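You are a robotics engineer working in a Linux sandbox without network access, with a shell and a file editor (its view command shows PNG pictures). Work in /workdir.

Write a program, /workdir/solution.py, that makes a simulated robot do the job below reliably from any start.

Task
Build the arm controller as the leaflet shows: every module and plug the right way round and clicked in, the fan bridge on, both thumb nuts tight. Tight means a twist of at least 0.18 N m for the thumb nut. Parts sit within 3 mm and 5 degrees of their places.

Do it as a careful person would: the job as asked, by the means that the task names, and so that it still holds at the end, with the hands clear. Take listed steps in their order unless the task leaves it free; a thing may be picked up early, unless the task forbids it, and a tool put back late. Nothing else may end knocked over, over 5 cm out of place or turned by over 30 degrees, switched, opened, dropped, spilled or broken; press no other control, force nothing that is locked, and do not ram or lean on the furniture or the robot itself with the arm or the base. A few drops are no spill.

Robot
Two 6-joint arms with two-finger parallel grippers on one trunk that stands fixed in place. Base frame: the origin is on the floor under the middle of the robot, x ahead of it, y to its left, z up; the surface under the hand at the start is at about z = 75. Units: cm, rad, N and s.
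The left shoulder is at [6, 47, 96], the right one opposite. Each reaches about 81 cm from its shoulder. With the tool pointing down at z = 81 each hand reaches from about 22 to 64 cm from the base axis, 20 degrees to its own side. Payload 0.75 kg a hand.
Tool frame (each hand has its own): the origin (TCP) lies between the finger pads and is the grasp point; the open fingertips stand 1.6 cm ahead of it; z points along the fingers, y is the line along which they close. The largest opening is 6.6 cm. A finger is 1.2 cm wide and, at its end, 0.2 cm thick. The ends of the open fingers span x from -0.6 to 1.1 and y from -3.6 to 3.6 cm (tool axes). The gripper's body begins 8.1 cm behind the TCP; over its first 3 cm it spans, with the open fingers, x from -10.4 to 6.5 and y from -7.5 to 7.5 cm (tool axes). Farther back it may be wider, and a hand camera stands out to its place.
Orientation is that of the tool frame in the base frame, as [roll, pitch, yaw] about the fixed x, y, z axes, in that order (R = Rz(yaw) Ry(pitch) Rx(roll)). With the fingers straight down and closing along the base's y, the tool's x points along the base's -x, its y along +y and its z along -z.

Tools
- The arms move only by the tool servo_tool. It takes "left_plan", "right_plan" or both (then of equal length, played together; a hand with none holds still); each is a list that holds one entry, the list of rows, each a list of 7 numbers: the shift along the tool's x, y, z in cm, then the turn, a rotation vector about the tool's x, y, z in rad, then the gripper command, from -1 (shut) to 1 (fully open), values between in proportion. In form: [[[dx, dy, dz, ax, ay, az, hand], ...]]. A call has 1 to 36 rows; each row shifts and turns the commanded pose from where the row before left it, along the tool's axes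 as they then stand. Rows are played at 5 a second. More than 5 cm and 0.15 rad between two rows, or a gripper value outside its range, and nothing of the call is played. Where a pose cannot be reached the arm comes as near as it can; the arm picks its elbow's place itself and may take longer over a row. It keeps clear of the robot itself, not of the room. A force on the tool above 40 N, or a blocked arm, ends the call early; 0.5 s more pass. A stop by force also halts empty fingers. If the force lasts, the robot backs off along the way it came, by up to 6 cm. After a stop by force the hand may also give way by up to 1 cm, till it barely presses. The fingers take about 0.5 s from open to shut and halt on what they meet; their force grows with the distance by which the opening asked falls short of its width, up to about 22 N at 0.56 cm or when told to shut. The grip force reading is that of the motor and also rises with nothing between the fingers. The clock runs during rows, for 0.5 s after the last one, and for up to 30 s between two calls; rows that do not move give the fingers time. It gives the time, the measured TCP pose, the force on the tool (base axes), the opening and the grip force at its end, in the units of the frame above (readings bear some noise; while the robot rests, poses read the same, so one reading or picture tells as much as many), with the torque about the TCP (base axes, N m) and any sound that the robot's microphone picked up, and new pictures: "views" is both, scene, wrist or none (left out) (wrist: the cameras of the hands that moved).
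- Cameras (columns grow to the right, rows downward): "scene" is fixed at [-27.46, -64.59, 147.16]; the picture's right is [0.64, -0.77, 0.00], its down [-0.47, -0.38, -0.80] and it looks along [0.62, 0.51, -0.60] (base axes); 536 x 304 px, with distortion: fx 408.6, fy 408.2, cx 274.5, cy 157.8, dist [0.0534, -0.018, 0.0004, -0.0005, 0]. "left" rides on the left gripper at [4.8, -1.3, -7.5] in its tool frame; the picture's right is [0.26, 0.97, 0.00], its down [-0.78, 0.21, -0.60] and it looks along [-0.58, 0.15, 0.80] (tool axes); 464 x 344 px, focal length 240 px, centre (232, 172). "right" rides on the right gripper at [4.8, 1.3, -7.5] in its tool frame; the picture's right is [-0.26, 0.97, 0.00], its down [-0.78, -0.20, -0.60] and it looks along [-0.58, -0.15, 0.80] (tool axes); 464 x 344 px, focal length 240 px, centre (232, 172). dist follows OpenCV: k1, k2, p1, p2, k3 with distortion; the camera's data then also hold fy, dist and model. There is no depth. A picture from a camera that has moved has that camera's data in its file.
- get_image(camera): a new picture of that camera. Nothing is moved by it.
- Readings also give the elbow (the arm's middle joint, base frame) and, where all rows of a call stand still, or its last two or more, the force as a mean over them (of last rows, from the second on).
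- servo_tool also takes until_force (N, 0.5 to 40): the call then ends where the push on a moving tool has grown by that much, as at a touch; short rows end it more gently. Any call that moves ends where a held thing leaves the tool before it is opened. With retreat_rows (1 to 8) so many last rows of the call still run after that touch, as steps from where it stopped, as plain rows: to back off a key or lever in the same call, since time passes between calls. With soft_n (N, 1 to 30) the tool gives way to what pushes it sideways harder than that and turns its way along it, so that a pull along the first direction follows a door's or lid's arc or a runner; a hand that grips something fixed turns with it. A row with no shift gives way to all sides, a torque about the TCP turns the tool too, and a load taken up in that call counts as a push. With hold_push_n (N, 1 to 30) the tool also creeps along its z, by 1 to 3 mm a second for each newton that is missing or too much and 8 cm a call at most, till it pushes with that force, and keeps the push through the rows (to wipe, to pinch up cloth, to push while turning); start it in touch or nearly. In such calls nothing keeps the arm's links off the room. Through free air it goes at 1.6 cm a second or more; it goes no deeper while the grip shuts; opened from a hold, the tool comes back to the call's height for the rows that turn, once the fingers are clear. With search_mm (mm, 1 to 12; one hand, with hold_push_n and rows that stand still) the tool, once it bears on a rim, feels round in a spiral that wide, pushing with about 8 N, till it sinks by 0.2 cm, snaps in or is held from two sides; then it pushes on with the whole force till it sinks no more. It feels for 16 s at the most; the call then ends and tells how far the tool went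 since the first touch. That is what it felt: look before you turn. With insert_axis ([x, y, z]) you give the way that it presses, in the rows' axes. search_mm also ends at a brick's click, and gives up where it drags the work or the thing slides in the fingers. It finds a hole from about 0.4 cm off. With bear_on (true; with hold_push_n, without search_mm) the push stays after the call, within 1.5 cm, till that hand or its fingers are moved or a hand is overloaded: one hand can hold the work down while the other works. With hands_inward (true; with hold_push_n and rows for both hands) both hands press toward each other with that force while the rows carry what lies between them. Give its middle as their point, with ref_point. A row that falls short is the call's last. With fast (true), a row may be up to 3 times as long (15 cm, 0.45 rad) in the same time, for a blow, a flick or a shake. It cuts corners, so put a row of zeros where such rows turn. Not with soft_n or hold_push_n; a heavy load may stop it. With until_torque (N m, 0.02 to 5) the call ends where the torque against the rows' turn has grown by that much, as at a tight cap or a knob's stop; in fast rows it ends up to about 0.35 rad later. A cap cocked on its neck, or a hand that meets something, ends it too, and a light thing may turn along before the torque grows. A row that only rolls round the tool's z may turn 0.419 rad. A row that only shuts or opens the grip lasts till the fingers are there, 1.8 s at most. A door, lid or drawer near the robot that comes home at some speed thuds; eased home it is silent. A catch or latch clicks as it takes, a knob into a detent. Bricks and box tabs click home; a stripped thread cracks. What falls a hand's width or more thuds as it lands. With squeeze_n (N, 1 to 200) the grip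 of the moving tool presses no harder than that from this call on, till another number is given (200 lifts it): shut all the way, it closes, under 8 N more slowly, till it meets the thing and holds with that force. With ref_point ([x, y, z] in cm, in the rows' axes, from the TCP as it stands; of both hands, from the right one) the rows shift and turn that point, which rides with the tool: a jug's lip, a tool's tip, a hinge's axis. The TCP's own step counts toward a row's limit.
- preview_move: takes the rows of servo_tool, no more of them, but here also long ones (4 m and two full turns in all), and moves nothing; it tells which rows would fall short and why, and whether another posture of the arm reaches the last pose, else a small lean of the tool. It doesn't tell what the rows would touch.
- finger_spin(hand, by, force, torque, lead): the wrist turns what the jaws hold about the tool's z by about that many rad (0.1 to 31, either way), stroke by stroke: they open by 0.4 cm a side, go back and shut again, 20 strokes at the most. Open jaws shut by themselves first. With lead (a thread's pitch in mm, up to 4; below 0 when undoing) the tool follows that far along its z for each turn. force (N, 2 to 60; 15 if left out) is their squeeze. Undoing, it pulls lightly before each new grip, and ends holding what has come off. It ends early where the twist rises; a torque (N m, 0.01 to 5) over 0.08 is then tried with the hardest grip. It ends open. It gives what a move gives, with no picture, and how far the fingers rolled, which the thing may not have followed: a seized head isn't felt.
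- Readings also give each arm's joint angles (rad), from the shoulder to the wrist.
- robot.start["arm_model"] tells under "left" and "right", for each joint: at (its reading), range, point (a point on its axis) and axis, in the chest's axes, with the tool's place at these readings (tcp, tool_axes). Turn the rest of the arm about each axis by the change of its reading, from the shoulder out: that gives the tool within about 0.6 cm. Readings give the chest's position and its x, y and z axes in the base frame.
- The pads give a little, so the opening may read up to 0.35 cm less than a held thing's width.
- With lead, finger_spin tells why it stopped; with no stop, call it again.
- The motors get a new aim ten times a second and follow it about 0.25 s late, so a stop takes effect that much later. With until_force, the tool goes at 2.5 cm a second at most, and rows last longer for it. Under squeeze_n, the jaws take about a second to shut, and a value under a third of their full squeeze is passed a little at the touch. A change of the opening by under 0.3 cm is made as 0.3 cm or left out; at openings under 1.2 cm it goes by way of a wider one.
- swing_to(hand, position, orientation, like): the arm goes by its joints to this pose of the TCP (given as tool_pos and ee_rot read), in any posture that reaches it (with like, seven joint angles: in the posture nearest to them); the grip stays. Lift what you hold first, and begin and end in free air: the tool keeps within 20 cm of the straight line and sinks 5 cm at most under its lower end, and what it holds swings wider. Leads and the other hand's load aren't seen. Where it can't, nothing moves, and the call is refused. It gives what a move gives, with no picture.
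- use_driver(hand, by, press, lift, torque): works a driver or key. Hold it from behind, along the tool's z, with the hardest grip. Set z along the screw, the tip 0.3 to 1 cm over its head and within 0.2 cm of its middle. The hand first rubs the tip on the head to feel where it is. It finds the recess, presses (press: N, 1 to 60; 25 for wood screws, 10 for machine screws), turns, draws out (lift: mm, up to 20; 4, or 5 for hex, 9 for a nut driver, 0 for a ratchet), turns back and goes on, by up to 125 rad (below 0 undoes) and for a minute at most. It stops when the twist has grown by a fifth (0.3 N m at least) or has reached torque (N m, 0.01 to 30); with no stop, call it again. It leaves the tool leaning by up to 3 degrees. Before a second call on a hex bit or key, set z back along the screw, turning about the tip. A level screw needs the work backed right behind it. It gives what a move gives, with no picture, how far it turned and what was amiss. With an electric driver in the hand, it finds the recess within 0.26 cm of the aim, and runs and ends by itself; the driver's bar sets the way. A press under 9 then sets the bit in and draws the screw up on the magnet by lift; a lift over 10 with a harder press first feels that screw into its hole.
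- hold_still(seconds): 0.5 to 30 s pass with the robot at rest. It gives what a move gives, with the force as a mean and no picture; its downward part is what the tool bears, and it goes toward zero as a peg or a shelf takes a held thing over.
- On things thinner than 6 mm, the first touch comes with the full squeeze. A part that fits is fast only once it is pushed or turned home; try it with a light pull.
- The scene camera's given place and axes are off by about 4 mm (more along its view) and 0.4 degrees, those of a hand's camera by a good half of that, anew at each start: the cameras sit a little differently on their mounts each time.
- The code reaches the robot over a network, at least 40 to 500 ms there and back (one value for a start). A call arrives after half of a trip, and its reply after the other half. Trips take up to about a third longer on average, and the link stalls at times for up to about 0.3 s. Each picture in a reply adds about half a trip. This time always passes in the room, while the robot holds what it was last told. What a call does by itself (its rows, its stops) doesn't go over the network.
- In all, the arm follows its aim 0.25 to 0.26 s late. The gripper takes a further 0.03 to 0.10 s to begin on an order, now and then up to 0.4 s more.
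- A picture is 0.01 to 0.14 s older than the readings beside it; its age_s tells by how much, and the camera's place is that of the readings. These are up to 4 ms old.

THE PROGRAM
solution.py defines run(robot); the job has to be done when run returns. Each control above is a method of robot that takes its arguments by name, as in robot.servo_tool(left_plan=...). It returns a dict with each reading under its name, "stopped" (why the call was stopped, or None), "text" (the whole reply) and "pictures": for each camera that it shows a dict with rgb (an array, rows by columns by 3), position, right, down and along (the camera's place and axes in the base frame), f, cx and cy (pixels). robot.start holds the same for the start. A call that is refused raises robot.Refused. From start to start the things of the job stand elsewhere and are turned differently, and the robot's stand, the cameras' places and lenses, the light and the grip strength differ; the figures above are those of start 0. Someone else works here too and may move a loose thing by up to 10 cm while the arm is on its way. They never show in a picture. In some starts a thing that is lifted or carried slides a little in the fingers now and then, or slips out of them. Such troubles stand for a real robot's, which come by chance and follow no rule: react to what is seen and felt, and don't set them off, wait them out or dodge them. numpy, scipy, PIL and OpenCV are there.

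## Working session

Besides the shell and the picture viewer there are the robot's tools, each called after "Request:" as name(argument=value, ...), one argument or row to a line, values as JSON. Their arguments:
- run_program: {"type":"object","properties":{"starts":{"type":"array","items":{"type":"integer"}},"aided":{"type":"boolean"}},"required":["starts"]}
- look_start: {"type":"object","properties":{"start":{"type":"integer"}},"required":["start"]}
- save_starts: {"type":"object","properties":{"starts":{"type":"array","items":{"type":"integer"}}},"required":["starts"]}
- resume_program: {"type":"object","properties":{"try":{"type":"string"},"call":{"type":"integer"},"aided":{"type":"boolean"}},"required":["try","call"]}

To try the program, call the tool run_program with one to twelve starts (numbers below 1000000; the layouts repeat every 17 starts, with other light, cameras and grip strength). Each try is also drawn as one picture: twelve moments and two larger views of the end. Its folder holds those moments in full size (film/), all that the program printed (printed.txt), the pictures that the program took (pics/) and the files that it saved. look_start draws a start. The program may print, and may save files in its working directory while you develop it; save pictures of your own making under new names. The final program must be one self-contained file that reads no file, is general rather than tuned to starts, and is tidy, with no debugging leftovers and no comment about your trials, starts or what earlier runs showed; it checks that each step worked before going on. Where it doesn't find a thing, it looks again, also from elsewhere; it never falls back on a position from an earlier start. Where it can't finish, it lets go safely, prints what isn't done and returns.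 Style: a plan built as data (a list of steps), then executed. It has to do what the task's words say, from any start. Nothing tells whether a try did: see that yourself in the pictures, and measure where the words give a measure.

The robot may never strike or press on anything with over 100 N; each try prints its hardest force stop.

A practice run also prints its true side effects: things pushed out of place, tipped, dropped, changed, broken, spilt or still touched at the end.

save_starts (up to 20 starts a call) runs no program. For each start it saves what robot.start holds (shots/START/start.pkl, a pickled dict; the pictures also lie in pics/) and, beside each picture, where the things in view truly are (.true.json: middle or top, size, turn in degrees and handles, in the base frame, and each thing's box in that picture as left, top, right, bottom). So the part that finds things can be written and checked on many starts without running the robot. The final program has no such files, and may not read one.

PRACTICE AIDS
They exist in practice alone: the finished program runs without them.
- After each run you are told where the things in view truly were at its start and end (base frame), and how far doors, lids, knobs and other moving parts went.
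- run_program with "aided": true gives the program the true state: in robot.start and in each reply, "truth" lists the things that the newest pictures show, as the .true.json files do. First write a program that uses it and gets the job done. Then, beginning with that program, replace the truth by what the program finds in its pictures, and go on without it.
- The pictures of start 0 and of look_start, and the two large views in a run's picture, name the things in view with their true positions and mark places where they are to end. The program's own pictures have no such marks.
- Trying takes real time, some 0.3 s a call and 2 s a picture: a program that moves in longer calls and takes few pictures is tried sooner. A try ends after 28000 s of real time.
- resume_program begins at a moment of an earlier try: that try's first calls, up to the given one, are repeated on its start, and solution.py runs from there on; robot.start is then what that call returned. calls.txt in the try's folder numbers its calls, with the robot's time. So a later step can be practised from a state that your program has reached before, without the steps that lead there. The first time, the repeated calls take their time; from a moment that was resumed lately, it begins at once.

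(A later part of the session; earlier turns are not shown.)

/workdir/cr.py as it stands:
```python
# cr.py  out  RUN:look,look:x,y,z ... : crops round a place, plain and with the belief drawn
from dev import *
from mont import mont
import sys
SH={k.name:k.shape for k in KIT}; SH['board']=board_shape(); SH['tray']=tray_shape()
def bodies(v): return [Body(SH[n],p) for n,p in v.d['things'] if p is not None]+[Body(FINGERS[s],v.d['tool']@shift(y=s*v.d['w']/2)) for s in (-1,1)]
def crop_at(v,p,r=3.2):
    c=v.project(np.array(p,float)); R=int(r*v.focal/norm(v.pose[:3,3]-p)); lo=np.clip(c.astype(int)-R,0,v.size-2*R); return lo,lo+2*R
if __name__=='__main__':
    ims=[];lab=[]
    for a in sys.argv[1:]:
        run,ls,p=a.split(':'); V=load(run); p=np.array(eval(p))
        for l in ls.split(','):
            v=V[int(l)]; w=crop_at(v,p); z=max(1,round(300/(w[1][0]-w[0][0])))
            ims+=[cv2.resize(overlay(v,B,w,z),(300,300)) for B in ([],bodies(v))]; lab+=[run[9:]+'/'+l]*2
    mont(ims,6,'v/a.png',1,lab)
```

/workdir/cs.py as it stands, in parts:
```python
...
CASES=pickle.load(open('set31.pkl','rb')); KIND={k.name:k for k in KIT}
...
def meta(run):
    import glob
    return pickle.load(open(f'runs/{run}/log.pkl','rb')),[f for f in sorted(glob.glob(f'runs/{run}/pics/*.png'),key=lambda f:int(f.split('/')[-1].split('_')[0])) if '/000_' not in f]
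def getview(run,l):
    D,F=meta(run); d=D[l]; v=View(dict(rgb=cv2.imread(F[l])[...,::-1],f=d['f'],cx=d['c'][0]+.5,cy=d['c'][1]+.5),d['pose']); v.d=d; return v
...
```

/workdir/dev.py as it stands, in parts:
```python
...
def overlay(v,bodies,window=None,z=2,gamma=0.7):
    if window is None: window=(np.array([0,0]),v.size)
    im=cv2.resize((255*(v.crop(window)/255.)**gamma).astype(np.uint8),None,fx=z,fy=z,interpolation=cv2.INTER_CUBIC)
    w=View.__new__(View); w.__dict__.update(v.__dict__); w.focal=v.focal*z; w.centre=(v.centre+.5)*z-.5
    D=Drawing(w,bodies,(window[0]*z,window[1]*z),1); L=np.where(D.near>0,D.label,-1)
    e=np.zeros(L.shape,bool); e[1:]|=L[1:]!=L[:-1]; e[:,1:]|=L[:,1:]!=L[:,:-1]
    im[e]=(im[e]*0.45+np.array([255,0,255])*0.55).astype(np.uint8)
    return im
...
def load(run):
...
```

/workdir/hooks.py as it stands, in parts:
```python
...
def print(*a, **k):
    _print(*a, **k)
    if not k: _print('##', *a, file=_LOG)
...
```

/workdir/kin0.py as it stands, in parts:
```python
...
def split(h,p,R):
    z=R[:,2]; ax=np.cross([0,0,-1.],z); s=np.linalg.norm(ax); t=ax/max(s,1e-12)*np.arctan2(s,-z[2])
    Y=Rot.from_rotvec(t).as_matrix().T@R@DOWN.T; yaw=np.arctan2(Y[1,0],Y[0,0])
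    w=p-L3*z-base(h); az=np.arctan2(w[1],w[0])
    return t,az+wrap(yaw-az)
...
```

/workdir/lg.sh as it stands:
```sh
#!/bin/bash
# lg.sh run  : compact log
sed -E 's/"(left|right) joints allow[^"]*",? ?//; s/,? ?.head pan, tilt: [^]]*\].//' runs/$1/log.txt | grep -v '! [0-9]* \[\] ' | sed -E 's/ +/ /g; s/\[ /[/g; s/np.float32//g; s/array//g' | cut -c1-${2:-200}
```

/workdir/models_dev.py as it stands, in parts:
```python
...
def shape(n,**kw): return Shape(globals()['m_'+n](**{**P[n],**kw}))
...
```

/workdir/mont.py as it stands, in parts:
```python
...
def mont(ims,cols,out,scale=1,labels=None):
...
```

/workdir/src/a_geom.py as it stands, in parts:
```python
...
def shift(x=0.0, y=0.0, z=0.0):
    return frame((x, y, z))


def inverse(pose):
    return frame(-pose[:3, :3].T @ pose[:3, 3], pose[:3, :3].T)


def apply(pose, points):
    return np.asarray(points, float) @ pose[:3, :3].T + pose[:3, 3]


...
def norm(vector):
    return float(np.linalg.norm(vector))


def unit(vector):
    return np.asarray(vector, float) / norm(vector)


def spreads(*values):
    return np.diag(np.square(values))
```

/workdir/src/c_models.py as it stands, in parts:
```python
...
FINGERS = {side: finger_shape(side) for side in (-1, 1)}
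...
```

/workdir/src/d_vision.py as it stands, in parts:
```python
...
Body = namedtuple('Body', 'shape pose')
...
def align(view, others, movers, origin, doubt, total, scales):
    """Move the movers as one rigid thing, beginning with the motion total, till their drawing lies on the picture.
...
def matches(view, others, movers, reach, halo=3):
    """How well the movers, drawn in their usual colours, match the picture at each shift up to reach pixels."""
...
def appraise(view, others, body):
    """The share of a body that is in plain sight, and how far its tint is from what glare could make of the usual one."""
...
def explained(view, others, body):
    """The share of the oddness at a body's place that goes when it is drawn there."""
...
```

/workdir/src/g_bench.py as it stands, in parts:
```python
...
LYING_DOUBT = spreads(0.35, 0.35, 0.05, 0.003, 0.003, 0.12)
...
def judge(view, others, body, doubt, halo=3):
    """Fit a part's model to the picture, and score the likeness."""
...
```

View /workdir/v/a.png

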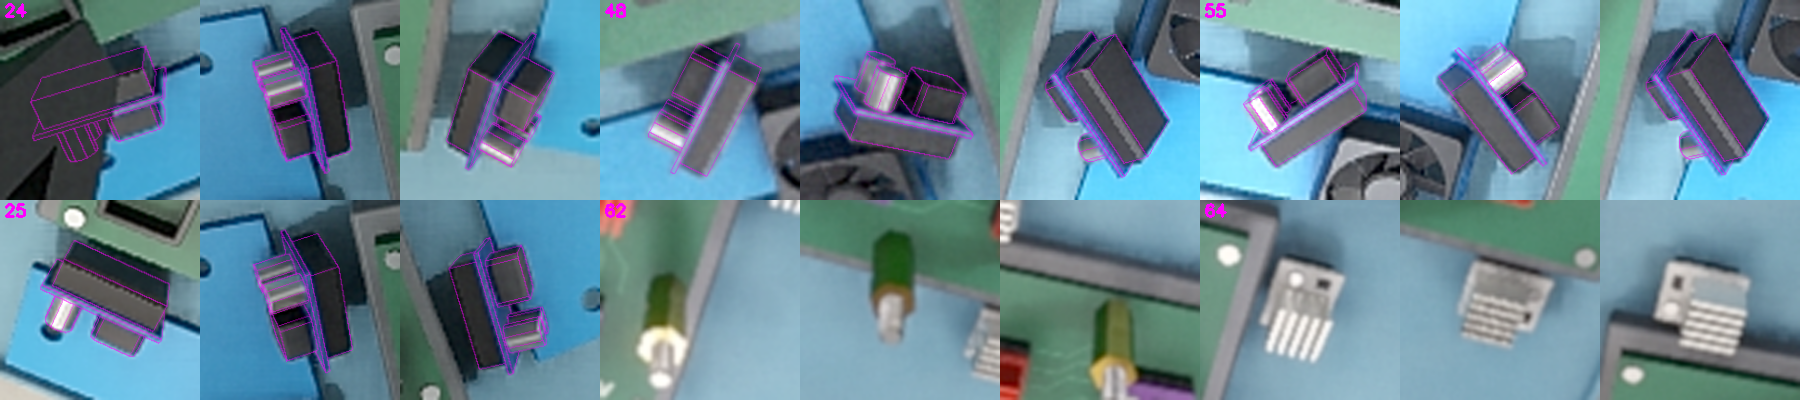

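```bash
cd /workdir && export OMP_NUM_THREADS=1 && cat > t15.py <<'E'
from cs import *
from multiprocessing import Pool
import glob
def job(run):
    D,F=meta(run); out=[]; rng=np.random.default_rng(0)
    for l in range(8,len(D)):
        v=None; T=D[l]['things']
        for j,(n,p) in enumerate(T):
            if j<2 or p is None or p[2,3]>83 or rng.random()>0.3: continue
            k=KIND[n]; sight=apply(p,k.shape.middle)-D[l]['pose'][:3,3]
            if norm(sight)>38 or unit(sight)[2]>-0.6: continue
            v=v or getview(run,l)
            o=[Body(SH[a],b) for m,(a,b) in enumerate(T) if b is not None and m!=j]+[Body(FINGERS[s],v.d['tool']@shift(y=s*v.d['w']/2)) for s in (-1,1)]
            share=appraise(v,o,Body(k.shape,p))[0]
            if share<0.25: continue
            s=judge(v,o,Body(k.shape,p),LYING_DOUBT); e=explained(v,o,Body(k.shape,s.pose))
            a=rng.uniform(0,6.3); q=shift(4*np.cos(a),4*np.sin(a))@p; o2=o+[Body(k.shape,p)]
            s2=judge(v,o2,Body(k.shape,q),LYING_DOUBT) if appraise(v,o2,Body(k.shape,q))[0]>0.5 else None
            out.append((run,l,n,share,norm(sight),s.score,e,s2.score if s2 else np.nan,p[2,3],p[2,2]))
    return out
if __name__=='__main__':
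    runs=[f.split('/')[1] for f in sorted(glob.glob('runs/029*/log.pkl'))]
    with Pool(2) as P: R=sum(P.map(job,runs,1),[])
    pickle.dump(R,open('r15.pkl','wb'))
    for k in KIND:
        for name,cond in (('full',lambda r:r[3]>0.7),('part',lambda r:r[3]<=0.7)):
            X=np.array([r[5:8] for r in R if r[2]==k and cond(r)])
            if len(X): print(k,name,len(X),'score',np.percentile(X[:,0],[0,2,10,50]),'expl',np.percentile(X[:,1],[0,2,10,50]),'absent',np.nanpercentile(X[:,2],[50,95,100]))
    for r in sorted(R,key=lambda r:r[5])[:15]: print(r[:3],np.array(r[3:]))
E
time python3 t15.py
```

```text
processor full 30 score [0.6  0.63 0.69 0.83] expl [0.58 0.6  0.64 0.75] absent [-0.29  0.02  0.16]
processor part 20 score [0.65 0.66 0.71 0.8 ] expl [0.66 0.66 0.67 0.73] absent [-0.37 -0.37 -0.37]
regulator full 35 score [0.51 0.56 0.6  0.74] expl [0.49 0.52 0.59 0.66] absent [-0.21  0.23  0.28]
regulator part 46 score [0.56 0.58 0.59 0.69] expl [0.49 0.55 0.57 0.61] absent [-0.32 -0.14 -0.07]
relay full 86 score [-1.06  0.74  0.82  0.87] expl [-0.2   0.71  0.78  0.85] absent [-0.74 -0.4  -0.17]
relay part 17 score [0.76 0.79 0.85 0.91] expl [0.41 0.52 0.79 0.88] absent [-0.57 -0.44 -0.41]
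red driver full 62 score [0.7  0.72 0.79 0.89] expl [0.71 0.74 0.77 0.82] absent [-0.75 -0.24 -0.17]
red driver part 31 score [0.41 0.44 0.76 0.89] expl [-0.2  -0.2   0.43  0.74] absent [-0.78 -0.5  -0.42]
yellow driver full 63 score [0.54 0.58 0.71 0.85] expl [0.51 0.54 0.65 0.78] absent [-0.62 -0.26  0.19]
yellow driver part 45 score [0.69 0.72 0.79 0.87] expl [0.17 0.24 0.62 0.71] absent [-0.36  0.07  0.11]
white driver full 38 score [0.5  0.52 0.69 0.76] expl [0.33 0.38 0.56 0.65] absent [-0.43 -0.13  0.16]
white driver part 42 score [0.12 0.16 0.73 0.8 ] expl [-0.15 -0.08  0.42  0.58] absent [-0.49  0.14  0.25]
terminal plug full 81 score [0.04 0.28 0.64 0.93] expl [0.31 0.42 0.62 0.84] absent [-0.26  0.08  0.26]
terminal plug part 38 score [-0.04  0.44  0.65  0.79] expl [0.19 0.32 0.59 0.66] absent [-0.1   0.04  0.05]
fan bridge full 27 score [0.07 0.16 0.61 0.77] expl [0.34 0.46 0.63 0.77] absent [-0.19  0.06  0.15]
fan bridge part 70 score [0.47 0.56 0.61 0.71] expl [0.58 0.6  0.7  0.77] absent [-0.24 -0.2  -0.18]
thumb nut full 160 score [-0.76 -0.1   0.64  0.77] expl [-0.2   0.04  0.68  0.83] absent [-0.71 -0.35 -0.13]
thumb nut part 18 score [-0.56 -0.27  0.35  0.64] expl [-0.2   0.1   0.75  0.88] absent [-0.68 -0.4  -0.37]
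('029_start13', 21, 'relay') [ 0.96 33.13 -1.06 -0.2  -1.07 75.4   1.  ]
('029_start5', 56, 'thumb nut') [ 1.   25.77 -0.76 -0.2  -0.52 75.42  1.  ]
('029_start13', 29, 'thumb nut') [ 1.   15.98 -0.65 -0.02 -0.72 75.4   1.  ]
('029_start9', 17, 'thumb nut') [ 0.58 32.42 -0.56 -0.2  -0.6  75.4   1.  ]
('029_start5', 64, 'thumb nut') [ 0.85 22.03 -0.44 -0.2    nan 75.42  1.  ]
('029_start9', 17, 'thumb nut') [ 1.   35.48 -0.11  0.01   nan 75.4   1.  ]
('029_start13', 25, 'terminal plug') [ 0.69 16.21 -0.04  0.19 -0.1  75.39  1.  ]
('029_start9', 19, 'thumb nut') [ 1.01 30.76 -0.03  0.16 -0.91 75.4   1.  ]
('029_start9', 23, 'terminal plug') [ 1.   16.53  0.04  0.36   nan 75.4   1.  ]
('029_start13', 21, 'fan bridge') [ 0.74 24.73  0.07  0.34   nan 75.45  1.  ]
('029_start13', 25, 'terminal plug') [ 1.   16.14  0.09  0.31   nan 75.4   1.  ]
('029_start6', 77, 'white driver') [ 0.51 16.82  0.12 -0.15   nan 77.19  1.  ]
('029_start6', 79, 'white driver') [ 0.5  16.45  0.17 -0.07   nan 77.19  1.  ]
('029_start13', 20, 'fan bridge') [ 0.83 25.56  0.25  0.57 -0.15 75.45  1.  ]
('029_start1', 58, 'thumb nut') [ 0.31 21.53  0.3   0.8  -0.37 75.43  1.  ]
real	1m40.847s
user	3m8.079s
sys	0m1.450s
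```

```bash
cd /workdir && export OMP_NUM_THREADS=1 && python3 - <<'E'
from cs import *
R=pickle.load(open('r15.pkl','rb'))
bad=[r for r in R if (r[6]<0.42 or r[5]<0.45)]
ims=[];lab=[]
for r in bad[:36]:
    run,l,n=r[:3]; v=getview(run,l); k=KIND[n]
    for a,p in v.d['things']:
        if a==n and p is not None and abs(p[2,3]-r[8])<1e-6:
            w=crop_at(v,apply(p,k.shape.middle),3.2 if n!='fan bridge' else 7); z=max(1,round(150/(w[1][0]-w[0][0])))
            ims.append(cv2.resize(overlay(v,[Body(k.shape,p)],w,z),(150,150))); lab.append('%s/%d %.2f %.2f'%(run[9:],l,r[5],r[6])); break
mont(ims,12,'v/a.png',1,lab)
E
```

```text
(no output)
```

View /workdir/v/a.png

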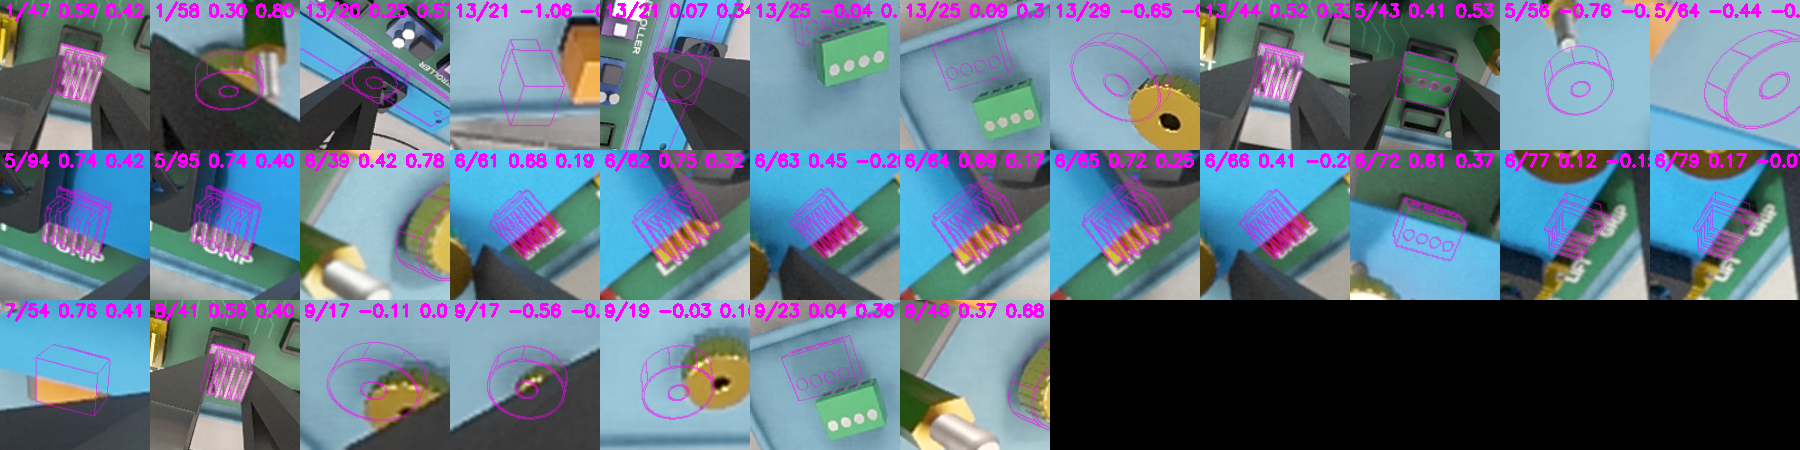

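```bash
cd /workdir && export OMP_NUM_THREADS=1 && ./lg.sh 031_start11 170 | tail -60 && ./lg.sh 031_start26 170 | grep -n -B22 -A22 "has not clicked" | cut -c1-170
```

```text
 settle red driver 3 0.72 (([37.79, 20.78, 76.53]), ([0., -0., 1.]))
 route red driver 25.2 left 0.0s
pick red driver left across [0. 1. 0.] tilt -0.00 at [37.79 20.78 75.43] call 279
 look 38 left board 0.64 [0.8 0.1 -0.3 0. -0. -0.1] sd [0.2 0.1 0.3]
 follow red driver 0.72 0.95 [-0.2 -0.1 0. 0. -0. 0.2]
 look 39 left board 0.61 [0.1 -0.5 0.2 -0. -0. -0. ] sd [0.2 0.1 0.2]
 follow red driver 0.65 0.94 [-0.1 0.2 0.1 0. -0. -0.1]
 ease 0 steps, left 2.02 [2.8 2.6] F [-5.7 10.3 25.1]
## setback: the fingers do not get down beside the red driver
 look 40 left board 0.73 [0.1 0.6 -0.1 0.2 -0. 0.2] sd [0.2 0.2 0.3]
 look 41 left board 0.79 [0.7 -0.2 -0.2 -0. -0.2 -0. ] sd [0.2 0.2 0.2]
 look 42 left board 0.86 [-0.1 0.2 -0.2 0.2 -0. -0.2] sd [0.2 0.3 0.4]
 settle red driver 3 0.73 (([37.8 , 20.76, 76.53]), ([-0.01, -0.01, 1. ]))
 route red driver 25.2 left 0.1s
pick red driver left across [0. 1. 0.] tilt 0.01 at [37.79 20.74 75.43] call 295
 look 43 left board 0.64 [0.7 0.3 -0.2 -0.1 0. -0.1] sd [0.2 0.1 0.3]
 follow red driver 0.71 0.95 [-0.2 0. 0. 0. -0. 0.4]
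 look 44 left board 0.63 [0.2 -0.5 0.3 -0. -0. -0.1] sd [0.2 0.1 0.2]
 follow red driver 0.64 0.94 [-0.1 0.1 0.1 0. -0. 0. ]
 ease 0 steps, left 1.87 [3.4 3.4] F [-3.6 9.1 20.4]
## setback: the fingers do not get down beside the red driver
 look 45 left board 0.72 [-0.2 0.3 -0.2 0.2 -0.1 0.1] sd [0.2 0.2 0.3]
 look 46 left board 0.79 [0.8 -0.1 -0.2 -0.1 -0.2 -0.1] sd [0.2 0.2 0.2]
 look 47 left board 0.86 [-0.3 -0.2 -0.1 0.2 0.1 -0.1] sd [0.2 0.3 0.4]
 settle red driver 3 0.71 (([37.84, 20.73, 76.53]), ([-0., -0., 1.]))
 route red driver 25.2 left 0.0s
pick red driver left across [0. 1. 0.] tilt 0.00 at [37.84 20.73 75.43] call 312
 look 48 left board 0.64 [0.5 0.2 -0.1 -0.1 -0.1 -0.1] sd [0.2 0.1 0.3]
 follow red driver 0.71 0.94 [-0.1 -0.1 0. 0. -0. 0.1]
 look 49 left board 0.59 [-0.1 -0.2 0.5 -0.2 0. -0.1] sd [0.2 0.1 0.2]
 follow red driver 0.62 0.94 [-0. 0.2 0.1 0. -0. 0. ]
 ease 0 steps, left 1.88 [1.9 3.4] F [-8.6 11.5 21.3]
## setback: the fingers do not get down beside the red driver
 look 50 left board 0.73 [0.2 0.4 -0.1 0.2 -0. 0.1] sd [0.2 0.2 0.3]
 look 51 left board 0.79 [0.8 -0.2 -0.3 -0.1 -0.2 -0.1] sd [0.2 0.2 0.2]
 look 52 left board 0.85 [-0.1 -0.2 -0.2 0.2 0. -0.1] sd [0.2 0.3 0.3]
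 settle red driver 3 0.72 (([37.87, 20.7 , 76.53]), ([-0. , -0.01, 1. ]))
 route red driver 25.2 left 0.1s
pick red driver left across [0. 1. 0.] tilt 0.00 at [37.87 20.69 75.43] call 327
 look 53 left board 0.63 [0.6 0. -0.3 -0.1 -0. -0.1] sd [0.2 0.1 0.3]
 follow red driver 0.71 0.95 [-0.2 -0.3 0. 0. -0. 0.4]
 look 54 left board 0.59 [-0.1 -0.4 0.6 -0.1 -0.1 -0.1] sd [0.2 0.1 0.2]
 follow red driver 0.65 0.94 [-0. 0.4 0.1 0. 0. -0.2]
 ease 0 steps, left 1.91 [2.5 2.8] F [-5.4 10.5 22.7]
## setback: the fingers do not get down beside the red driver
 look 55 left board 0.72 [0.1 0.2 -0.1 0.2 -0. -0.1] sd [0.2 0.2 0.3]
 look 56 left board 0.79 [0.7 -0.4 -0.1 -0. -0.1 -0. ] sd [0.2 0.2 0.2]
 look 57 left board 0.86 [0. -0.3 -0.2 0.1 0. -0.1] sd [0.2 0.2 0.3]
 settle red driver 3 0.72 (([37.88, 20.68, 76.52]), ([0.01, -0.01, 1. ]))
 route red driver 25.2 left 0.1s
pick red driver left across [0. 1. 0.] tilt -0.01 at [37.89 20.67 75.42] call 342
 look 58 left board 0.63 [0.6 0.1 -0.3 -0.1 -0. -0.1] sd [0.2 0.1 0.3]
 follow red driver 0.70 0.95 [-0.2 -0.1 0.1 0. -0. -0.2]
 ! 348 ['stops so far: 1, the hardest at 40 N', 'stopped in row 3 (left hand): the force on the tool passed its limit at 40 N (the readings are from after the stop); the 
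## setback: the left arm was stopped: stopped in row 3 (left hand): the force on the tool passed its limit at 40 N (the readings are from after the stop); the commanded p
== draw_back () t 628
 ! 349 ['stops so far: 1, the hardest at 40 N'] F [0.8 0.3 -3. ] T 0.01
 ! 350 ['stops so far: 1, the hardest at 40 N'] F [-2.9 3.73 -2.17] T -0.01
 ! 351 ['stops so far: 1, the hardest at 40 N'] F [3. -1.2 1.7] T 0.02
## not done: the BASE driver, the LIFT driver, the GRIP driver, the inner terminal plug, the outer terminal plug, the fan bridge, the first thumb nut, the second thumb nu
77- look 21 left board 0.70 [0.2 0.1 0.3 0. -0.1 0.1] sd [0.2 0.1 0.1]
78- in hand [-0.4 1.2 -4.1 2.8 0.6 0.4] | 0.73 [0. -0. 0.] 0.73 [0. -0.1 0. ] 0.71 [0.1 -0.6 -1.6]
79- look 22 left board 0.69 [-0.3 -0. -0. -0. 0. -0.1] sd [0.1 0.1 0.1]
80- in hand [-0.3 1.2 -4.1 2.7 0.4 0.3] | 0.73 [0. -0. 0.1] 0.73 [0. -0. 0.1] 0.72 [0.1 -0.5 -0.7]
81- ease 14 steps, left 0.15 [0.1 -1.1] F [-2.5 2.1 8.4]
82- press 5 steps NO CLICK F [1.3 -2.44 27.38] moved [0. 0.3 -0.2]
83- withdraw 7 steps worst 3.1
84- look 23 left board 0.75 [0.3 -0. 0. -0.1 -0.1 0. ] sd [0.2 0.2 0.2]
85- inspect regulator 0.82 0.99 [-0.3 -0. 2.1 0.5 -0.1 -0.1]
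86- look 24 left board 0.70 [0.1 -0.1 -0.2 -0.1 -0.1 0. ] sd [0.2 0.1 0.2]
87- ease 5 steps, left 0.00 [0.5 -0.5] F [-1.8 3.7 9.9]
88- ! 231 ['stops so far: 1, the hardest at 41 N', 'stopped in row 4 (left hand): the force on the tool passed its limit at 41 N (the readings are from after the stop); t
89- press 7 steps NO CLICK F [-1.11 -0.59 39.31] moved [-0.3 1.4 -0.4]
90- ! 232 ['stops so far: 1, the hardest at 41 N'] F [-1.75 1.75 3.38] T 0.0
91- ! 233 ['stops so far: 1, the hardest at 41 N'] F [0.1 0.2 1.6] T 0.02
92- ! 234 ['stops so far: 1, the hardest at 41 N'] F [1.2 -0.9 0.7] T 0.0
93- ! 235 ['stops so far: 1, the hardest at 41 N'] F [-0.6 0. -2.4] T 0.02
94- ! 236 ['stops so far: 1, the hardest at 41 N'] F [-0.1 -0.3 -2. ] T 0.04
95- withdraw 4 steps worst 2.6
96- ! 237 ['stops so far: 1, the hardest at 41 N'] F [0.9 0.3 -3. ] T 0.05
97- look 25 left board 0.73 [-0.1 -0. -0.1 -0.1 -0. -0.1] sd [0.2 0.2 0.2]
98- inspect regulator 0.82 0.84 [-0.3 -0.1 1.1 -0. -0.1 -0.1]
99:## setback: the regulator has not clicked home
100- ! 238 ['stops so far: 1, the hardest at 41 N'] F [0.2 -0.42 -2.86] T -0.01
101- ! 239 ['stops so far: 1, the hardest at 41 N'] F [-0.5 -0.8 -3. ] T 0.01
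102- route regulator 0.2 left 0.1s
103-pick regulator left across [1. -0. 0.] tilt -0.00 at [35.03 7.03 77.23] call 239
104- ! 240 ['stops so far: 1, the hardest at 41 N'] F [0.6 0.1 0.6] T 0.01
105- ! 241 ['stops so far: 1, the hardest at 41 N'] F [-0.5 -0.7 2.1] T -0.02
106- look 26 left board 0.76 [-0.7 0.3 0.1 -0.1 -0. 0.2] sd [0.2 0.2 0.2]
107- follow regulator 0.74 0.99 [0.4 -0.6 0.2 0. -0. 0.4]
108- ! 242 ['stops so far: 1, the hardest at 41 N'] F [0. 0.7 1.8] T 0.0
109- look 27 left board 0.73 [0.4 -0.4 0. -0.2 0.1 -0.1] sd [0.1 0.1 0.1]
110- follow regulator 0.69 0.99 [-0.1 0. -0.1 0. -0. 0.3]
111- ! 243 ['stops so far: 1, the hardest at 41 N'] F [-0.5 0.9 1.9] T -0.02
112- ! 244 ['stops so far: 1, the hardest at 41 N'] F [-1.1 1.7 0.6] T 0.02
113- ! 245 ['stops so far: 1, the hardest at 41 N'] F [-2.4 3.6 0.6] T 0.03
114- ! 246 ['stops so far: 1, the hardest at 41 N'] F [-2.2 2.4 1.5] T -0.01
115- ! 247 ['stops so far: 1, the hardest at 41 N'] F [-1.6 4.6 1.9] T 0.03
116- ease 5 steps, left 0.04 [-0.8 0.6] F [-1.6 4.6 1.9]
117- ! 248 ['stops so far: 1, the hardest at 41 N'] F [-1.23 2.26 1.55] T -0.05
118- holds w 1.28 [-0. -0.8 -0.3 -0.7 0. -0. ]
119- ! 249 ['stops so far: 1, the hardest at 41 N'] F [-2. 3.8 -0.2] T -0.06
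120- ! 250 ['stops so far: 1, the hardest at 41 N'] F [-2.4 3.4 -0.7] T 0.0
121- ! 251 ['stops so far: 1, the hardest at 41 N'] F [1.7 -1.6 -3.1] T -0.08
```

```bash
cd /workdir && ./lg.sh 031_start26 170 | grep -v "stops so far: 1, the hardest at 41 N'\] F" | sed -n '62,84p;110,135p'; python3 - <<'E'
import glob,re,collections,numpy as np
S=collections.defaultdict(list)
for f in sorted(glob.glob('/workdir/runs/0[23][0-9]_*/log.txt')):
    if f.split('/')[3][:3]<'027': continue
    cur=None
    for l in open(f):
        if l.startswith('=='): cur=l.split("('")[1].split("'")[0] if 'plug_in' in l else None
        m=re.match(r'\s+press (\d+) steps (click|NO CLICK) F \[(.*?)\]',l)
        if m and cur:
            F=[float(x) for x in m[3].split()]; S[cur].append((m[2]=='click',int(m[1]),F[2],f.split('/')[3]))
for k,v in S.items(): print(k,len(v),'steps',collections.Counter(x[1] for x in v if x[0]).most_common(),'noclick',[(x[1],x[2],x[3]) for x in v if not x[0]])
E
```

```text
 in hand [0.2 -0. -0.6 -0.6 0.2 0.4] | 0.75 [-0.6 0.3 -0.2] 0.79 [-1.5 3.3 -0.4] 0.79 [-1.8 3.3 -2.8]
 ease 6 steps, left 0.46 [0.2 -0.2] F [-4.4 4.9 7.7]
 withdraw 6 steps worst 4.0
 look 17 left board 0.72 [-0.1 0.5 0.1 -0.1 0.1 -0.1] sd [0.2 0.1 0.1]
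 in hand [-0. 0.1 -3.1 -0.7 0.1 0.3] | 0.71 [-0.4 0.3 -0.1] 0.75 [-1.3 2.8 -0.1] 0.74 [-1.5 2.6 -2.1]
 look 18 left board 0.69 [-0.2 -0.1 -0.1 -0.1 0.1 -0.1] sd [0.1 0.1 0.1]
 in hand [-0.3 1.2 -4.1 2.8 0.5 0.4] | 0.72 [-0. 0.1 -0.1] 0.72 [-0.1 0.4 -0.1] 0.76 [-0.4 0.5 -3.5]
 ease 19 steps, left 0.49 [0.4 0.2] F [-7.3 8.8 10. ]
 withdraw 5 steps worst 1.8
 look 19 left board 0.71 [-0.3 -0.2 0.2 -0. -0. 0. ] sd [0.2 0.1 0.1]
 in hand [-0.5 1.2 -4.1 2.8 0.7 0.5] | 0.72 [0. 0. -0.] 0.72 [0. 0.1 -0. ] 0.70 [-0. -0.2 -1.8]
 look 20 left board 0.69 [-0. -0. -0. -0.1 0.1 -0.1] sd [0.1 0.1 0.1]
 in hand [-0.4 1.2 -4.1 2.8 0.6 0.5] | 0.71 [0. 0. 0.] 0.71 [-0. 0.2 0.1] 0.68 [0. -0.3 -1.4]
 ease 29 steps, left 0.43 [0. -0.8] F [-2.7 2.4 9.3]
 withdraw 6 steps worst 2.8
 look 21 left board 0.70 [0.2 0.1 0.3 0. -0.1 0.1] sd [0.2 0.1 0.1]
 in hand [-0.4 1.2 -4.1 2.8 0.6 0.4] | 0.73 [0. -0. 0.] 0.73 [0. -0.1 0. ] 0.71 [0.1 -0.6 -1.6]
 look 22 left board 0.69 [-0.3 -0. -0. -0. 0. -0.1] sd [0.1 0.1 0.1]
 in hand [-0.3 1.2 -4.1 2.7 0.4 0.3] | 0.73 [0. -0. 0.1] 0.73 [0. -0. 0.1] 0.72 [0.1 -0.5 -0.7]
 ease 14 steps, left 0.15 [0.1 -1.1] F [-2.5 2.1 8.4]
 press 5 steps NO CLICK F [1.3 -2.44 27.38] moved [0. 0.3 -0.2]
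 withdraw 7 steps worst 3.1
 look 23 left board 0.75 [0.3 -0. 0. -0.1 -0.1 0. ] sd [0.2 0.2 0.2]
 withdraw 8 steps worst 3.0
 look 30 left board 0.74 [-0.5 -0. 0.3 -0. 0. 0.1] sd [0.2 0.2 0.2]
 inspect regulator 0.74 0.99 [-0.2 0.2 0.5 -0.1 0.1 0.6]
== plug_in ('relay', 'relay') t 394
 route relay 8.9 right spot [42.57 -8.71] up [0. 0. 1.] 0.6s
pick relay right across [-1. 0. 0.] tilt 0.12 at [41.82 -11.92 75.4 ] call 285
 look 31 right board 0.82 [-7.4 -2.4 5. 2.2 -0.7 -2.9] sd [1. 1. 0.5]
 look 32 right board 0.70 [-2.9 0.4 -1.6 -0.1 0.5 0.3] sd [0.3 0.3 0.2]
 look 33 right board 0.75 [0. -0.3 0.1 -0.4 -0.3 0. ] sd [0.4 0.4 0.2]
 look 34 right board 0.75 [-0.6 -0.9 -0.2 0.1 0. 0. ] sd [1.6 0.8 1.1]
 follow relay 0.76 1.00 [-0.2 0.5 0.1 0. -0. 0.3]
 LIES OTHERWISE
 route relay 8.1 right spot [42.37 -7.8 ] up [0. 0. 1.] 0.5s
pick relay right across [-1. 0. 0.] tilt 0.12 at [43.18 -10.99 75.43] call 296
 look 35 right board 0.76 [-0.1 -0.3 -0. 0. 0. 0. ] sd [1.6 0.8 1.1]
 follow relay 0.77 1.00 [0.3 -0. 0.1 0. 0. 0.2]
 look 36 right board 0.73 [-0.1 -0.1 -0. 0. -0. 0. ] sd [1.6 0.7 1.1]
 follow relay 0.75 1.00 [-0.5 -1.2 -0. 0. 0. -0.4]
 ease 10 steps, left 0.05 [-0.2 -0.3] F [-3.7 -4.1 1.3]
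 holds w 1.48 [0. 0.5 -0.5 0.9 -0. -0. ]
 withdraw 5 steps worst 2.0
 carried 5 rows, top 3.9 off [3. 1. 8.]
 look 37 right board 0.00 [0. 0. 0. 0. 0. 0.] sd [1.6 1. 1.1]
 in hand [0.1 0.6 -0.4 1. 0.1 0.2] | 0.86 [-0. -0. -0.2] 0.86 [-0. -0.1 -0.4] 0.86 [0. -0.3 -1. ]
 ease 12 steps, left 0.01 [-0.1 0.1] F [-8.5 -9.3 8. ]
 withdraw 8 steps worst 2.3
processor 28 steps [(3, 15), (2, 10), (1, 2), (4, 1)] noclick []
regulator 27 steps [(3, 11), (2, 11), (1, 2), (6, 1)] noclick [(5, 27.38, '031_start26'), (7, 39.31, '031_start26')]
relay 25 steps [(2, 13), (3, 11), (4, 1)] noclick []
red driver 25 steps [(2, 13), (3, 10), (5, 1)] noclick [(6, 25.04, '029_start3')]
yellow driver 23 steps [(2, 13), (3, 9), (4, 1)] noclick []
white driver 22 steps [(3, 10), (2, 6), (4, 5), (5, 1)] noclick []
terminal plug 44 steps [(2, 22), (3, 19), (1, 1), (4, 1)] noclick [(5, 28.07, '029_start8')]
```

```bash
cd /workdir && ./lg.sh 031_start16 200 | grep -v "look .* board" | grep -v hunches | sed -n '18,75p'; ./lg.sh 031_start14 200 | grep -n -B8 -A3 "stopped in" | cut -c1-260 | head -40
```

```text
 ease 6 steps, left -0.05 [0.2 -0.5] F [-5.7 2.4 2. ]
 holds w 1.89 [-0. 0.3 0.5 -0.7 0. 0. ]
 withdraw 6 steps worst 1.3
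 carried 13 rows, top 9.8 off [6. -5. 21.]
 in hand [0.1 0.1 0.7 -0.8 -0.3 -0.1] | 0.72 [-0.2 -0.3 -0.1] 0.73 [-0. -0.8 0.1] 0.73 [-0. -0.8 0.1]
 in hand [0.1 -0. 0.6 -1. -0.6 -0.3] | 0.74 [-0.3 -0.1 -0.3] 0.74 [-0.2 -0.3 -0.4] 0.75 [-0.3 -0.2 -0.7]
 ease 9 steps, left 0.39 [0.5 -0.9] F [1.2 -1.9 7.5]
 ! 54 ['heard: snap'] F [2.94 -3.2 18.7 ] T 0.04
 press 4 steps click F [2.94 -3.2 18.7 ] moved [-0.7 0.7 -4.7]
 withdraw 8 steps worst 3.3
 inspect processor 0.84 1.00 [-0.2 0.1 0.1 0.5 0.4 0.3]
== plug_in ('regulator', 'regulator') t 155
 route regulator 5.0 right 0.0s
pick regulator right across [-1. 0. 0.] tilt -0.36 at [53.13 -8.98 75.4 ] call 65
 follow regulator 0.59 0.98 [0.2 0.5 0.2 0. 0. 0.8]
 follow regulator 0.54 0.97 [-0.2 -0.4 0.3 0. 0. -1.7]
 ease 10 steps, left -0.21 [-0.9 0.8] F [-3.2 -1.7 1.2]
 holds w 2.08 [0. -0.9 2.2 -0.4 0. -0. ]
 withdraw 5 steps worst 2.5
## TEST DROP regulator 6/12 at [5.59 -6.8 5.4 ]
## setback: the regulator slipped out of the fingers
 settle regulator 3 0.60 (([51.05, -1.51, 76.48]), ([-0.98, 0.06, 0.21]))
 route regulator 25.4 right spot [31.28 -1.87] up [-0.98 0.06 0.21] 0.8s
pick regulator right across [0. -1. 0.] tilt 0.30 at [50.13 -1.43 76.27] call 106
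 follow regulator 0.37 0.89 [-0.2 -0.1 -0.1 2.5 -0.2 -0.5]
 follow regulator 0.31 0.89 LOST
 LIES OTHERWISE
 settle regulator 2 0.31 (([69.53, -3.77, 75.94]), ([-0., -0., 1.]))
 settle regulator 3 0.32 (([52.06, 4.19, 77.9 ]), ([-1. , -0.01, -0.04]))
 found regulator [65.4 -63.5 11.5 9.2 89.2 -12.3]
 settle regulator 3 0.51 (([51.06, -1.58, 76.48]), ([-0.97, 0.05, 0.23]))
 route regulator 24.1 right spot [31.35 -1.87] up [-0.97 0.05 0.23] 0.8s
pick regulator right across [0. -1. -0.] tilt 0.30 at [50.13 -1.51 76.26] call 145
 follow regulator 0.34 0.89 [-0. 0.6 0.5 3.3 -0.2 -0.8]
 follow regulator 0.33 0.89 LOST
 LIES OTHERWISE
 settle regulator 3 0.48 (([50.97, -1.57, 76.44]), ([-0.99, 0.01, 0.12]))
 route regulator 29.7 right spot [31.34 -1.87] up [-0.99 0.01 0.12] 0.4s
pick regulator right across [-0. -1. -0.] tilt 0.30 at [50.03 -1.49 76.33] call 159
 follow regulator 0.18 0.86 LOST
 LIES OTHERWISE
 found regulator [62.3 -74.6 0. 0.7 -2.9 -89.3]
 settle regulator 3 0.48 (([50.97, -1.57, 76.45]), ([-0.99, 0.02, 0.13]))
 route regulator 28.9 right spot [31.35 -1.87] up [-0.99 0.02 0.13] 0.4s
pick regulator right across [0. -1. -0.] tilt 0.30 at [50.03 -1.51 76.32] call 180
 follow regulator 0.22 0.87 LOST
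 LIES OTHERWISE
 found regulator [63.8 -65.9 11.9 3.5 92.5 -0.8]
 settle regulator 3 0.48 (([51.04, -1.56, 76.49]), ([-0.98, 0.06, 0.21]))
 route regulator 24.1 right spot [31.34 -1.86] up [-0.98 0.06 0.21] 0.9s
pick regulator right across [-0. -1. -0.] tilt 0.30 at [50.11 -1.49 76.29] call 193
 follow regulator 0.32 0.88 LOST
 LIES OTHERWISE
 found regulator [64.5 -66.2 11.6 2.7 92.8 -1.4]
 settle regulator 3 0.48 (([51.02, -1.56, 76.46]), ([-0.98, 0.03, 0.18]))
 route regulator 24.3 right spot [31.34 -1.86] up [-0.98 0.03 0.18] 0.7s
pick regulator right across [-0. -1. -0.] tilt 0.30 at [50.09 -1.49 76.29] call 206
 follow regulator 0.31 0.88 LOST
342- look 121 left board 0.77 [0.2 0.3 0.3 -0.1 0.1 0.1] sd [0.8 0.7 0.8]
343- hunches [('yellow driver', (0.59), [55.2, -14.0, 76.1])]
344- look 122 right board 0.88 [-0. -0. 0.1 -0. 0.1 -0. ] sd [0.9 1.3 1.1]
345- hunches [('terminal plug', (0.59), [55.8, -3.0, 76.1]), ('white driver', (0.49), [46.7, -11.6, 75.9]), ('white driver', (0.49), [20.5, -12.2, 75.9]), ('white driver', (0.48), [45.0, -5.1, 77.1])]
346- look 123 right board 0.74 [-0.6 -0.5 -0.1 0.1 -0.1 0. ] sd [1. 0.9 0.9]
347- settle white driver 1 0.40 (([45.33, -12.35, 75.92]), ([-0.01, 0.99, 0.11]))
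348- route white driver 240.4 right spot [41.52 2.34] up [0. 0.3 0.95] 0.4s
349-pick white driver right across [1. 0. -0.] tilt 0.30 at [44.53 -13.1 75.8 ] call 597
350: ! 598 ['stops so far: 1, the hardest at 40 N', 'stopped in row 21 (right hand): the force on the tool passed its limit at 40 N (the readings are from after the stop); the commanded pose is now the me
351:## setback: the right arm was stopped: stopped in row 21 (right hand): the force on the tool passed its limit at 40 N (the readings are from after the stop); the commanded pose is now the measured one
352-== draw_back () t 1290
353- ! 599 ['stops so far: 1, the hardest at 40 N'] F [-0.9 -0.7 -2.3] T 0.0
354- ! 600 ['stops so far: 1, the hardest at 40 N'] F [-0.15 0.1 -1.82] T -0.03
```

```bash
cd /workdir && export OMP_NUM_THREADS=1 && ./lg.sh 031_start16 120 | grep -A4 "^pick regulator" | grep -E "^pick| look" | cut -c1-40 | tr '\n' ' ' | sed 's/pick/\npick/g' | head -20; ./lg.sh 031_start16 200 | grep -v "look .* board" | grep -v hunches | sed -n '76,112p'; grep -h "^  route" runs/029*/log.txt | awk '{print $(NF>5?3:3),$0}' | grep -oE "route [a-z ]+ [0-9.]+" | awk '{print $NF}' | sort -n | tail -8 | tr '\n' ' '
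```

```text
pick regulator right across [-1. 0. 0.]   look 16 right board 0.46 [-1. -0.1 0.1   look 17 right board 0.41 [0. 0.1 -0.2 - 
pick regulator right across [0. -1. 0.]   look 22 right board 0.66 [0.5 1.1 -0.2   look 23 right board 0.58 [0.7 0.6 -0.1  
pick regulator right across [0. -1. -0.]  look 35 right board 0.64 [0.5 0.4 -0.2   look 36 right board 0.59 [0.4 0.5 0. -0 
pick regulator right across [-0. -1. -0.  look 42 right board 0.64 [0.5 0.2 -0.1  
pick regulator right across [0. -1. -0.]  look 51 right board 0.64 [0.2 0.6 -0.2  
pick regulator right across [-0. -1. -0.  look 58 right board 0.65 [0.3 0.2 -0.1  
pick regulator right across [-0. -1. -0.  look 63 right board 0.65 [0.4 0.4 -0.4   look 64 right board 0.68 [0.4 0.1 -0.1  
pick regulator right across [0. -1. -0.]  look 70 right board 0.65 [0.3 -0.1 -0.2 
pick regulator right across [0. -1. 0.]   look 77 right board 0.64 [0.3 0.3 -0.1   look 78 right board 0.57 [0.4 0.5 -0. - 
pick regulator right across [-0. -1. -0.  look 85 right board 0.64 [0.5 0.3 -0.3  
pick regulator right across [-0. -1. -0.  look 92 right board 0.65 [0.2 0.4 0.2 - 
pick regulator right across [-0. -1. -0.  look 97 right board 0.64 [0.4 0.1 -0. - 
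pick regulator right across [0. -1. -0.]  look 102 right board 0.64 [0.2 0.3 -0.1 
pick regulator right across [0. -1. -0.]  look 109 right board 0.64 [0.3 0.4 -0.  
pick regulator right across [0. -1. -0.]  look 122 right board 0.64 [0.4 0.2 -0.1 
pick regulator right across [0. -1. -0.]  look 129 right board 0.64 [0.3 0.3 0.1  
pick regulator right across [-0. -1. 0.]  look 136 right board 0.66 [0.4 0.4 0.1  
pick regulator right across [0. -1. 0.]   look 143 right board 0.65 [0.1 0.4 0. - 
pick regulator right across [-0. 1. 0.]   look 148 right board 0.45 [-0. 0.1 0.2   look 149 right board 0.35 [0.2 -0.3 0.7 
 LIES OTHERWISE
 found regulator [63.3 -65.8 12.1 3.3 93.5 0. ]
 settle regulator 3 0.49 (([51.04, -1.55, 76.48]), ([-0.98, 0.07, 0.2 ]))
 route regulator 24.6 right spot [31.33 -1.86] up [-0.98 0.07 0.2 ] 0.7s
pick regulator right across [0. -1. -0.] tilt 0.30 at [50.11 -1.47 76.29] call 219
 follow regulator 0.29 0.88 LOST
 LIES OTHERWISE
 found regulator [63. -65.8 12.4 3. 94.4 -1.4]
 settle regulator 3 0.52 (([51.06, -1.55, 76.52]), ([-0.97, 0.05, 0.23]))
 route regulator 23.8 right spot [31.33 -1.85] up [-0.97 0.05 0.23] 0.8s
pick regulator right across [0. -1. 0.] tilt 0.30 at [50.13 -1.48 76.3 ] call 232
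 follow regulator 0.34 0.89 [0. 0.6 0.6 3.1 -0.2 -0.7]
 follow regulator -0.07 0.87 LOST
 LIES OTHERWISE
 found regulator [63.3 -65.8 12.2 3.6 93.8 -0.2]
 settle regulator 3 0.51 (([51.05, -1.55, 76.51]), ([-0.97, 0.06, 0.22]))
 route regulator 23.9 right spot [31.34 -1.85] up [-0.97 0.06 0.22] 0.8s
pick regulator right across [-0. -1. -0.] tilt 0.30 at [50.13 -1.48 76.3 ] call 246
 follow regulator 0.32 0.89 LOST
 LIES OTHERWISE
 found regulator [55.2 -64.8 23.2 3.6 91.9 0.4]
 settle regulator 3 0.60 (([51.08, -1.51, 76.46]), ([-0.98, 0.05, 0.19]))
 route regulator 25.4 right spot [31.32 -1.85] up [-0.98 0.05 0.19] 0.7s
pick regulator right across [-0. -1. -0.] tilt 0.30 at [50.15 -1.43 76.28] call 262
 follow regulator 0.29 0.88 LOST
 LIES OTHERWISE
## setback: no grip brings the regulator to its place
 found regulator [65.1 -66. 11.3 2.4 90. -1.5]
 settle regulator 3 0.48 (([51. , -1.57, 76.48]), ([-0.98, 0.06, 0.18]))
 route regulator 24.5 right spot [31.32 -1.85] up [-0.98 0.06 0.18] 0.7s
pick regulator right across [-0. -1. -0.] tilt 0.30 at [50.07 -1.49 76.3 ] call 279
 follow regulator 0.28 0.88 LOST
 LIES OTHERWISE
 found regulator [64.7 -66.2 11.4 2.5 91.3 -0.9]
 settle regulator 3 0.43 (([50.86, -1.6 , 76.44]), ([-1. , 0. , 0.06]))
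 route regulator 30.5 right spot [31.33 -1.87] up [-1. 0. 0.06] 0.4s
pick regulator right across [0. -1. -0.] tilt 0.30 at [49.91 -1.53 76.38] call 290
14.2 14.2 14.5 14.8 15.1 15.5 16.7 20.9 
```

```bash
cd /workdir && export OMP_NUM_THREADS=1 && python3 - <<'E'
from cs import *
run='031_start16'; k=KIND['regulator']; R=pickle.load(open('r14.pkl','rb')); ims=[];lab=[]
for l,i in ((22,22),(23,22),(35,25),(36,25),(42,25),(78,25)):
    v=getview(run,l); T=v.d['things']
    o=[Body(SH[a],b) for a,b in T if b is not None and a!='regulator']+[Body(FINGERS[s],v.d['tool']@shift(y=s*v.d['w']/2)) for s in (-1,1)]
    p=v.d['board']@inverse(getview(run,CASES[i]['looks'][-1]).d['board'])@R[i][1]
    out=[]
    for d,h in ((LYING_DOUBT,3),(LYING_DOUBT,10),(spreads(0.35,0.35,0.1,0.08,0.08,0.12),3),(spreads(0.35,0.35,0.1,0.08,0.08,0.12),10)):
        s=judge(v,o,Body(k.shape,p),d,h); out.append('%.2f'%s.score)
    b=Body(k.shape,s.pose); fit=align(v,o,[b],shift(*apply(b.pose,k.shape.middle)),LYING_DOUBT,np.zeros(6),(0.7,))
    print(l,out,'agree %.2f'%fit.agreement,'match %.2f'%matches(v,o,[b],1,3).max(),'tint %.2f'%appraise(v,o,b)[1],'expl %.2f'%explained(v,o,b),vec(inverse(p)@s.pose))
    w=crop_at(v,apply(p,k.shape.middle),3.2); z=max(1,round(280/(w[1][0]-w[0][0]))); ims.append(cv2.resize(overlay(v,[b],w,z),(280,280))); lab.append(l)
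mont(ims,6,'v/a.png',1,lab)
E
for r in runs/029*; do grep -h "^  route" $r/log.txt | awk -v r=$r '{for(i=1;i<=NF;i++) if($i ~ /^[0-9]+\.[0-9]$/ && $i>12) print r,$0}'; done | cut -c1-110
```

```text
22 ['0.34', '0.33', '0.42', '0.41'] agree 0.56 match 0.35 tint 0.14 expl 0.66 [ 0.13 -0.31  0.47  0.91 -4.18  0.75]
23 ['0.21', '0.20', '0.36', '0.35'] agree 0.50 match 0.30 tint 0.14 expl 0.66 [-0.17 -0.1   0.73  0.8  -4.69  1.39]
35 ['0.45', '0.43', '0.44', '0.43'] agree 0.58 match 0.36 tint 0.14 expl 0.68 [-0.62  0.23 -0.05  1.51  1.41  1.74]
36 ['0.42', '0.41', '0.41', '0.40'] agree 0.53 match 0.33 tint 0.13 expl 0.68 [-1.03  0.36  0.06  1.72  1.81  2.04]
42 ['0.48', '0.46', '0.47', '0.46'] agree 0.60 match 0.39 tint 0.13 expl 0.68 [-0.63  0.17  0.01  1.41  1.18  1.91]
78 ['0.39', '0.37', '0.37', '0.36'] agree 0.50 match 0.29 tint 0.14 expl 0.67 [-0.99  0.55  0.08  1.65  1.51  1.9 ]
runs/029_start0   route thumb nut 15.5 right spot [27.49 -3.89] up [0. 0. 1.] 1.4s
runs/029_start0   route thumb nut 13.5 right spot [27.49 -3.89] up [0. 0. 1.] 1.8s
runs/029_start0   route thumb nut 14.1 right spot [27.5   0.61] up [0. 0. 1.] 1.2s
runs/029_start1   route regulator 20.9 right spot [32.9  -1.52] up [0. 0. 1.] 0.4s
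runs/029_start1   route relay 16.7 right spot [41.9  -1.43] up [0. 0. 1.] 0.2s
runs/029_start1   route thumb nut 13.5 right spot [40.4  -1.44] up [0. 0. 1.] 1.1s
runs/029_start1   route thumb nut 13.9 right spot [32.9  -1.52] up [0. 0. 1.] 1.4s
runs/029_start1   route thumb nut 14.8 right spot [40.4  -1.44] up [0. 0. 1.] 1.1s
runs/029_start12   route thumb nut 15.1 right spot [32.23 -2.35] up [0. 0. 1.] 1.2s
runs/029_start12   route thumb nut 13.6 right spot [32.23 -2.35] up [0. 0. 1.] 1.2s
runs/029_start12   route thumb nut 14.2 right spot [30.72  2.15] up [0. 0. 1.] 1.1s
runs/029_start13   route yellow driver 13.9 left  0.0s
runs/029_start3   route thumb nut 13.4 right spot [27.87 -8.29] up [0. 0. 1.] 1.1s
runs/029_start3   route thumb nut 14.2 right spot [41.33 -0.72] up [0. 0. 1.] 1.0s
runs/029_start5   route terminal plug 14.5 right  0.1s
```

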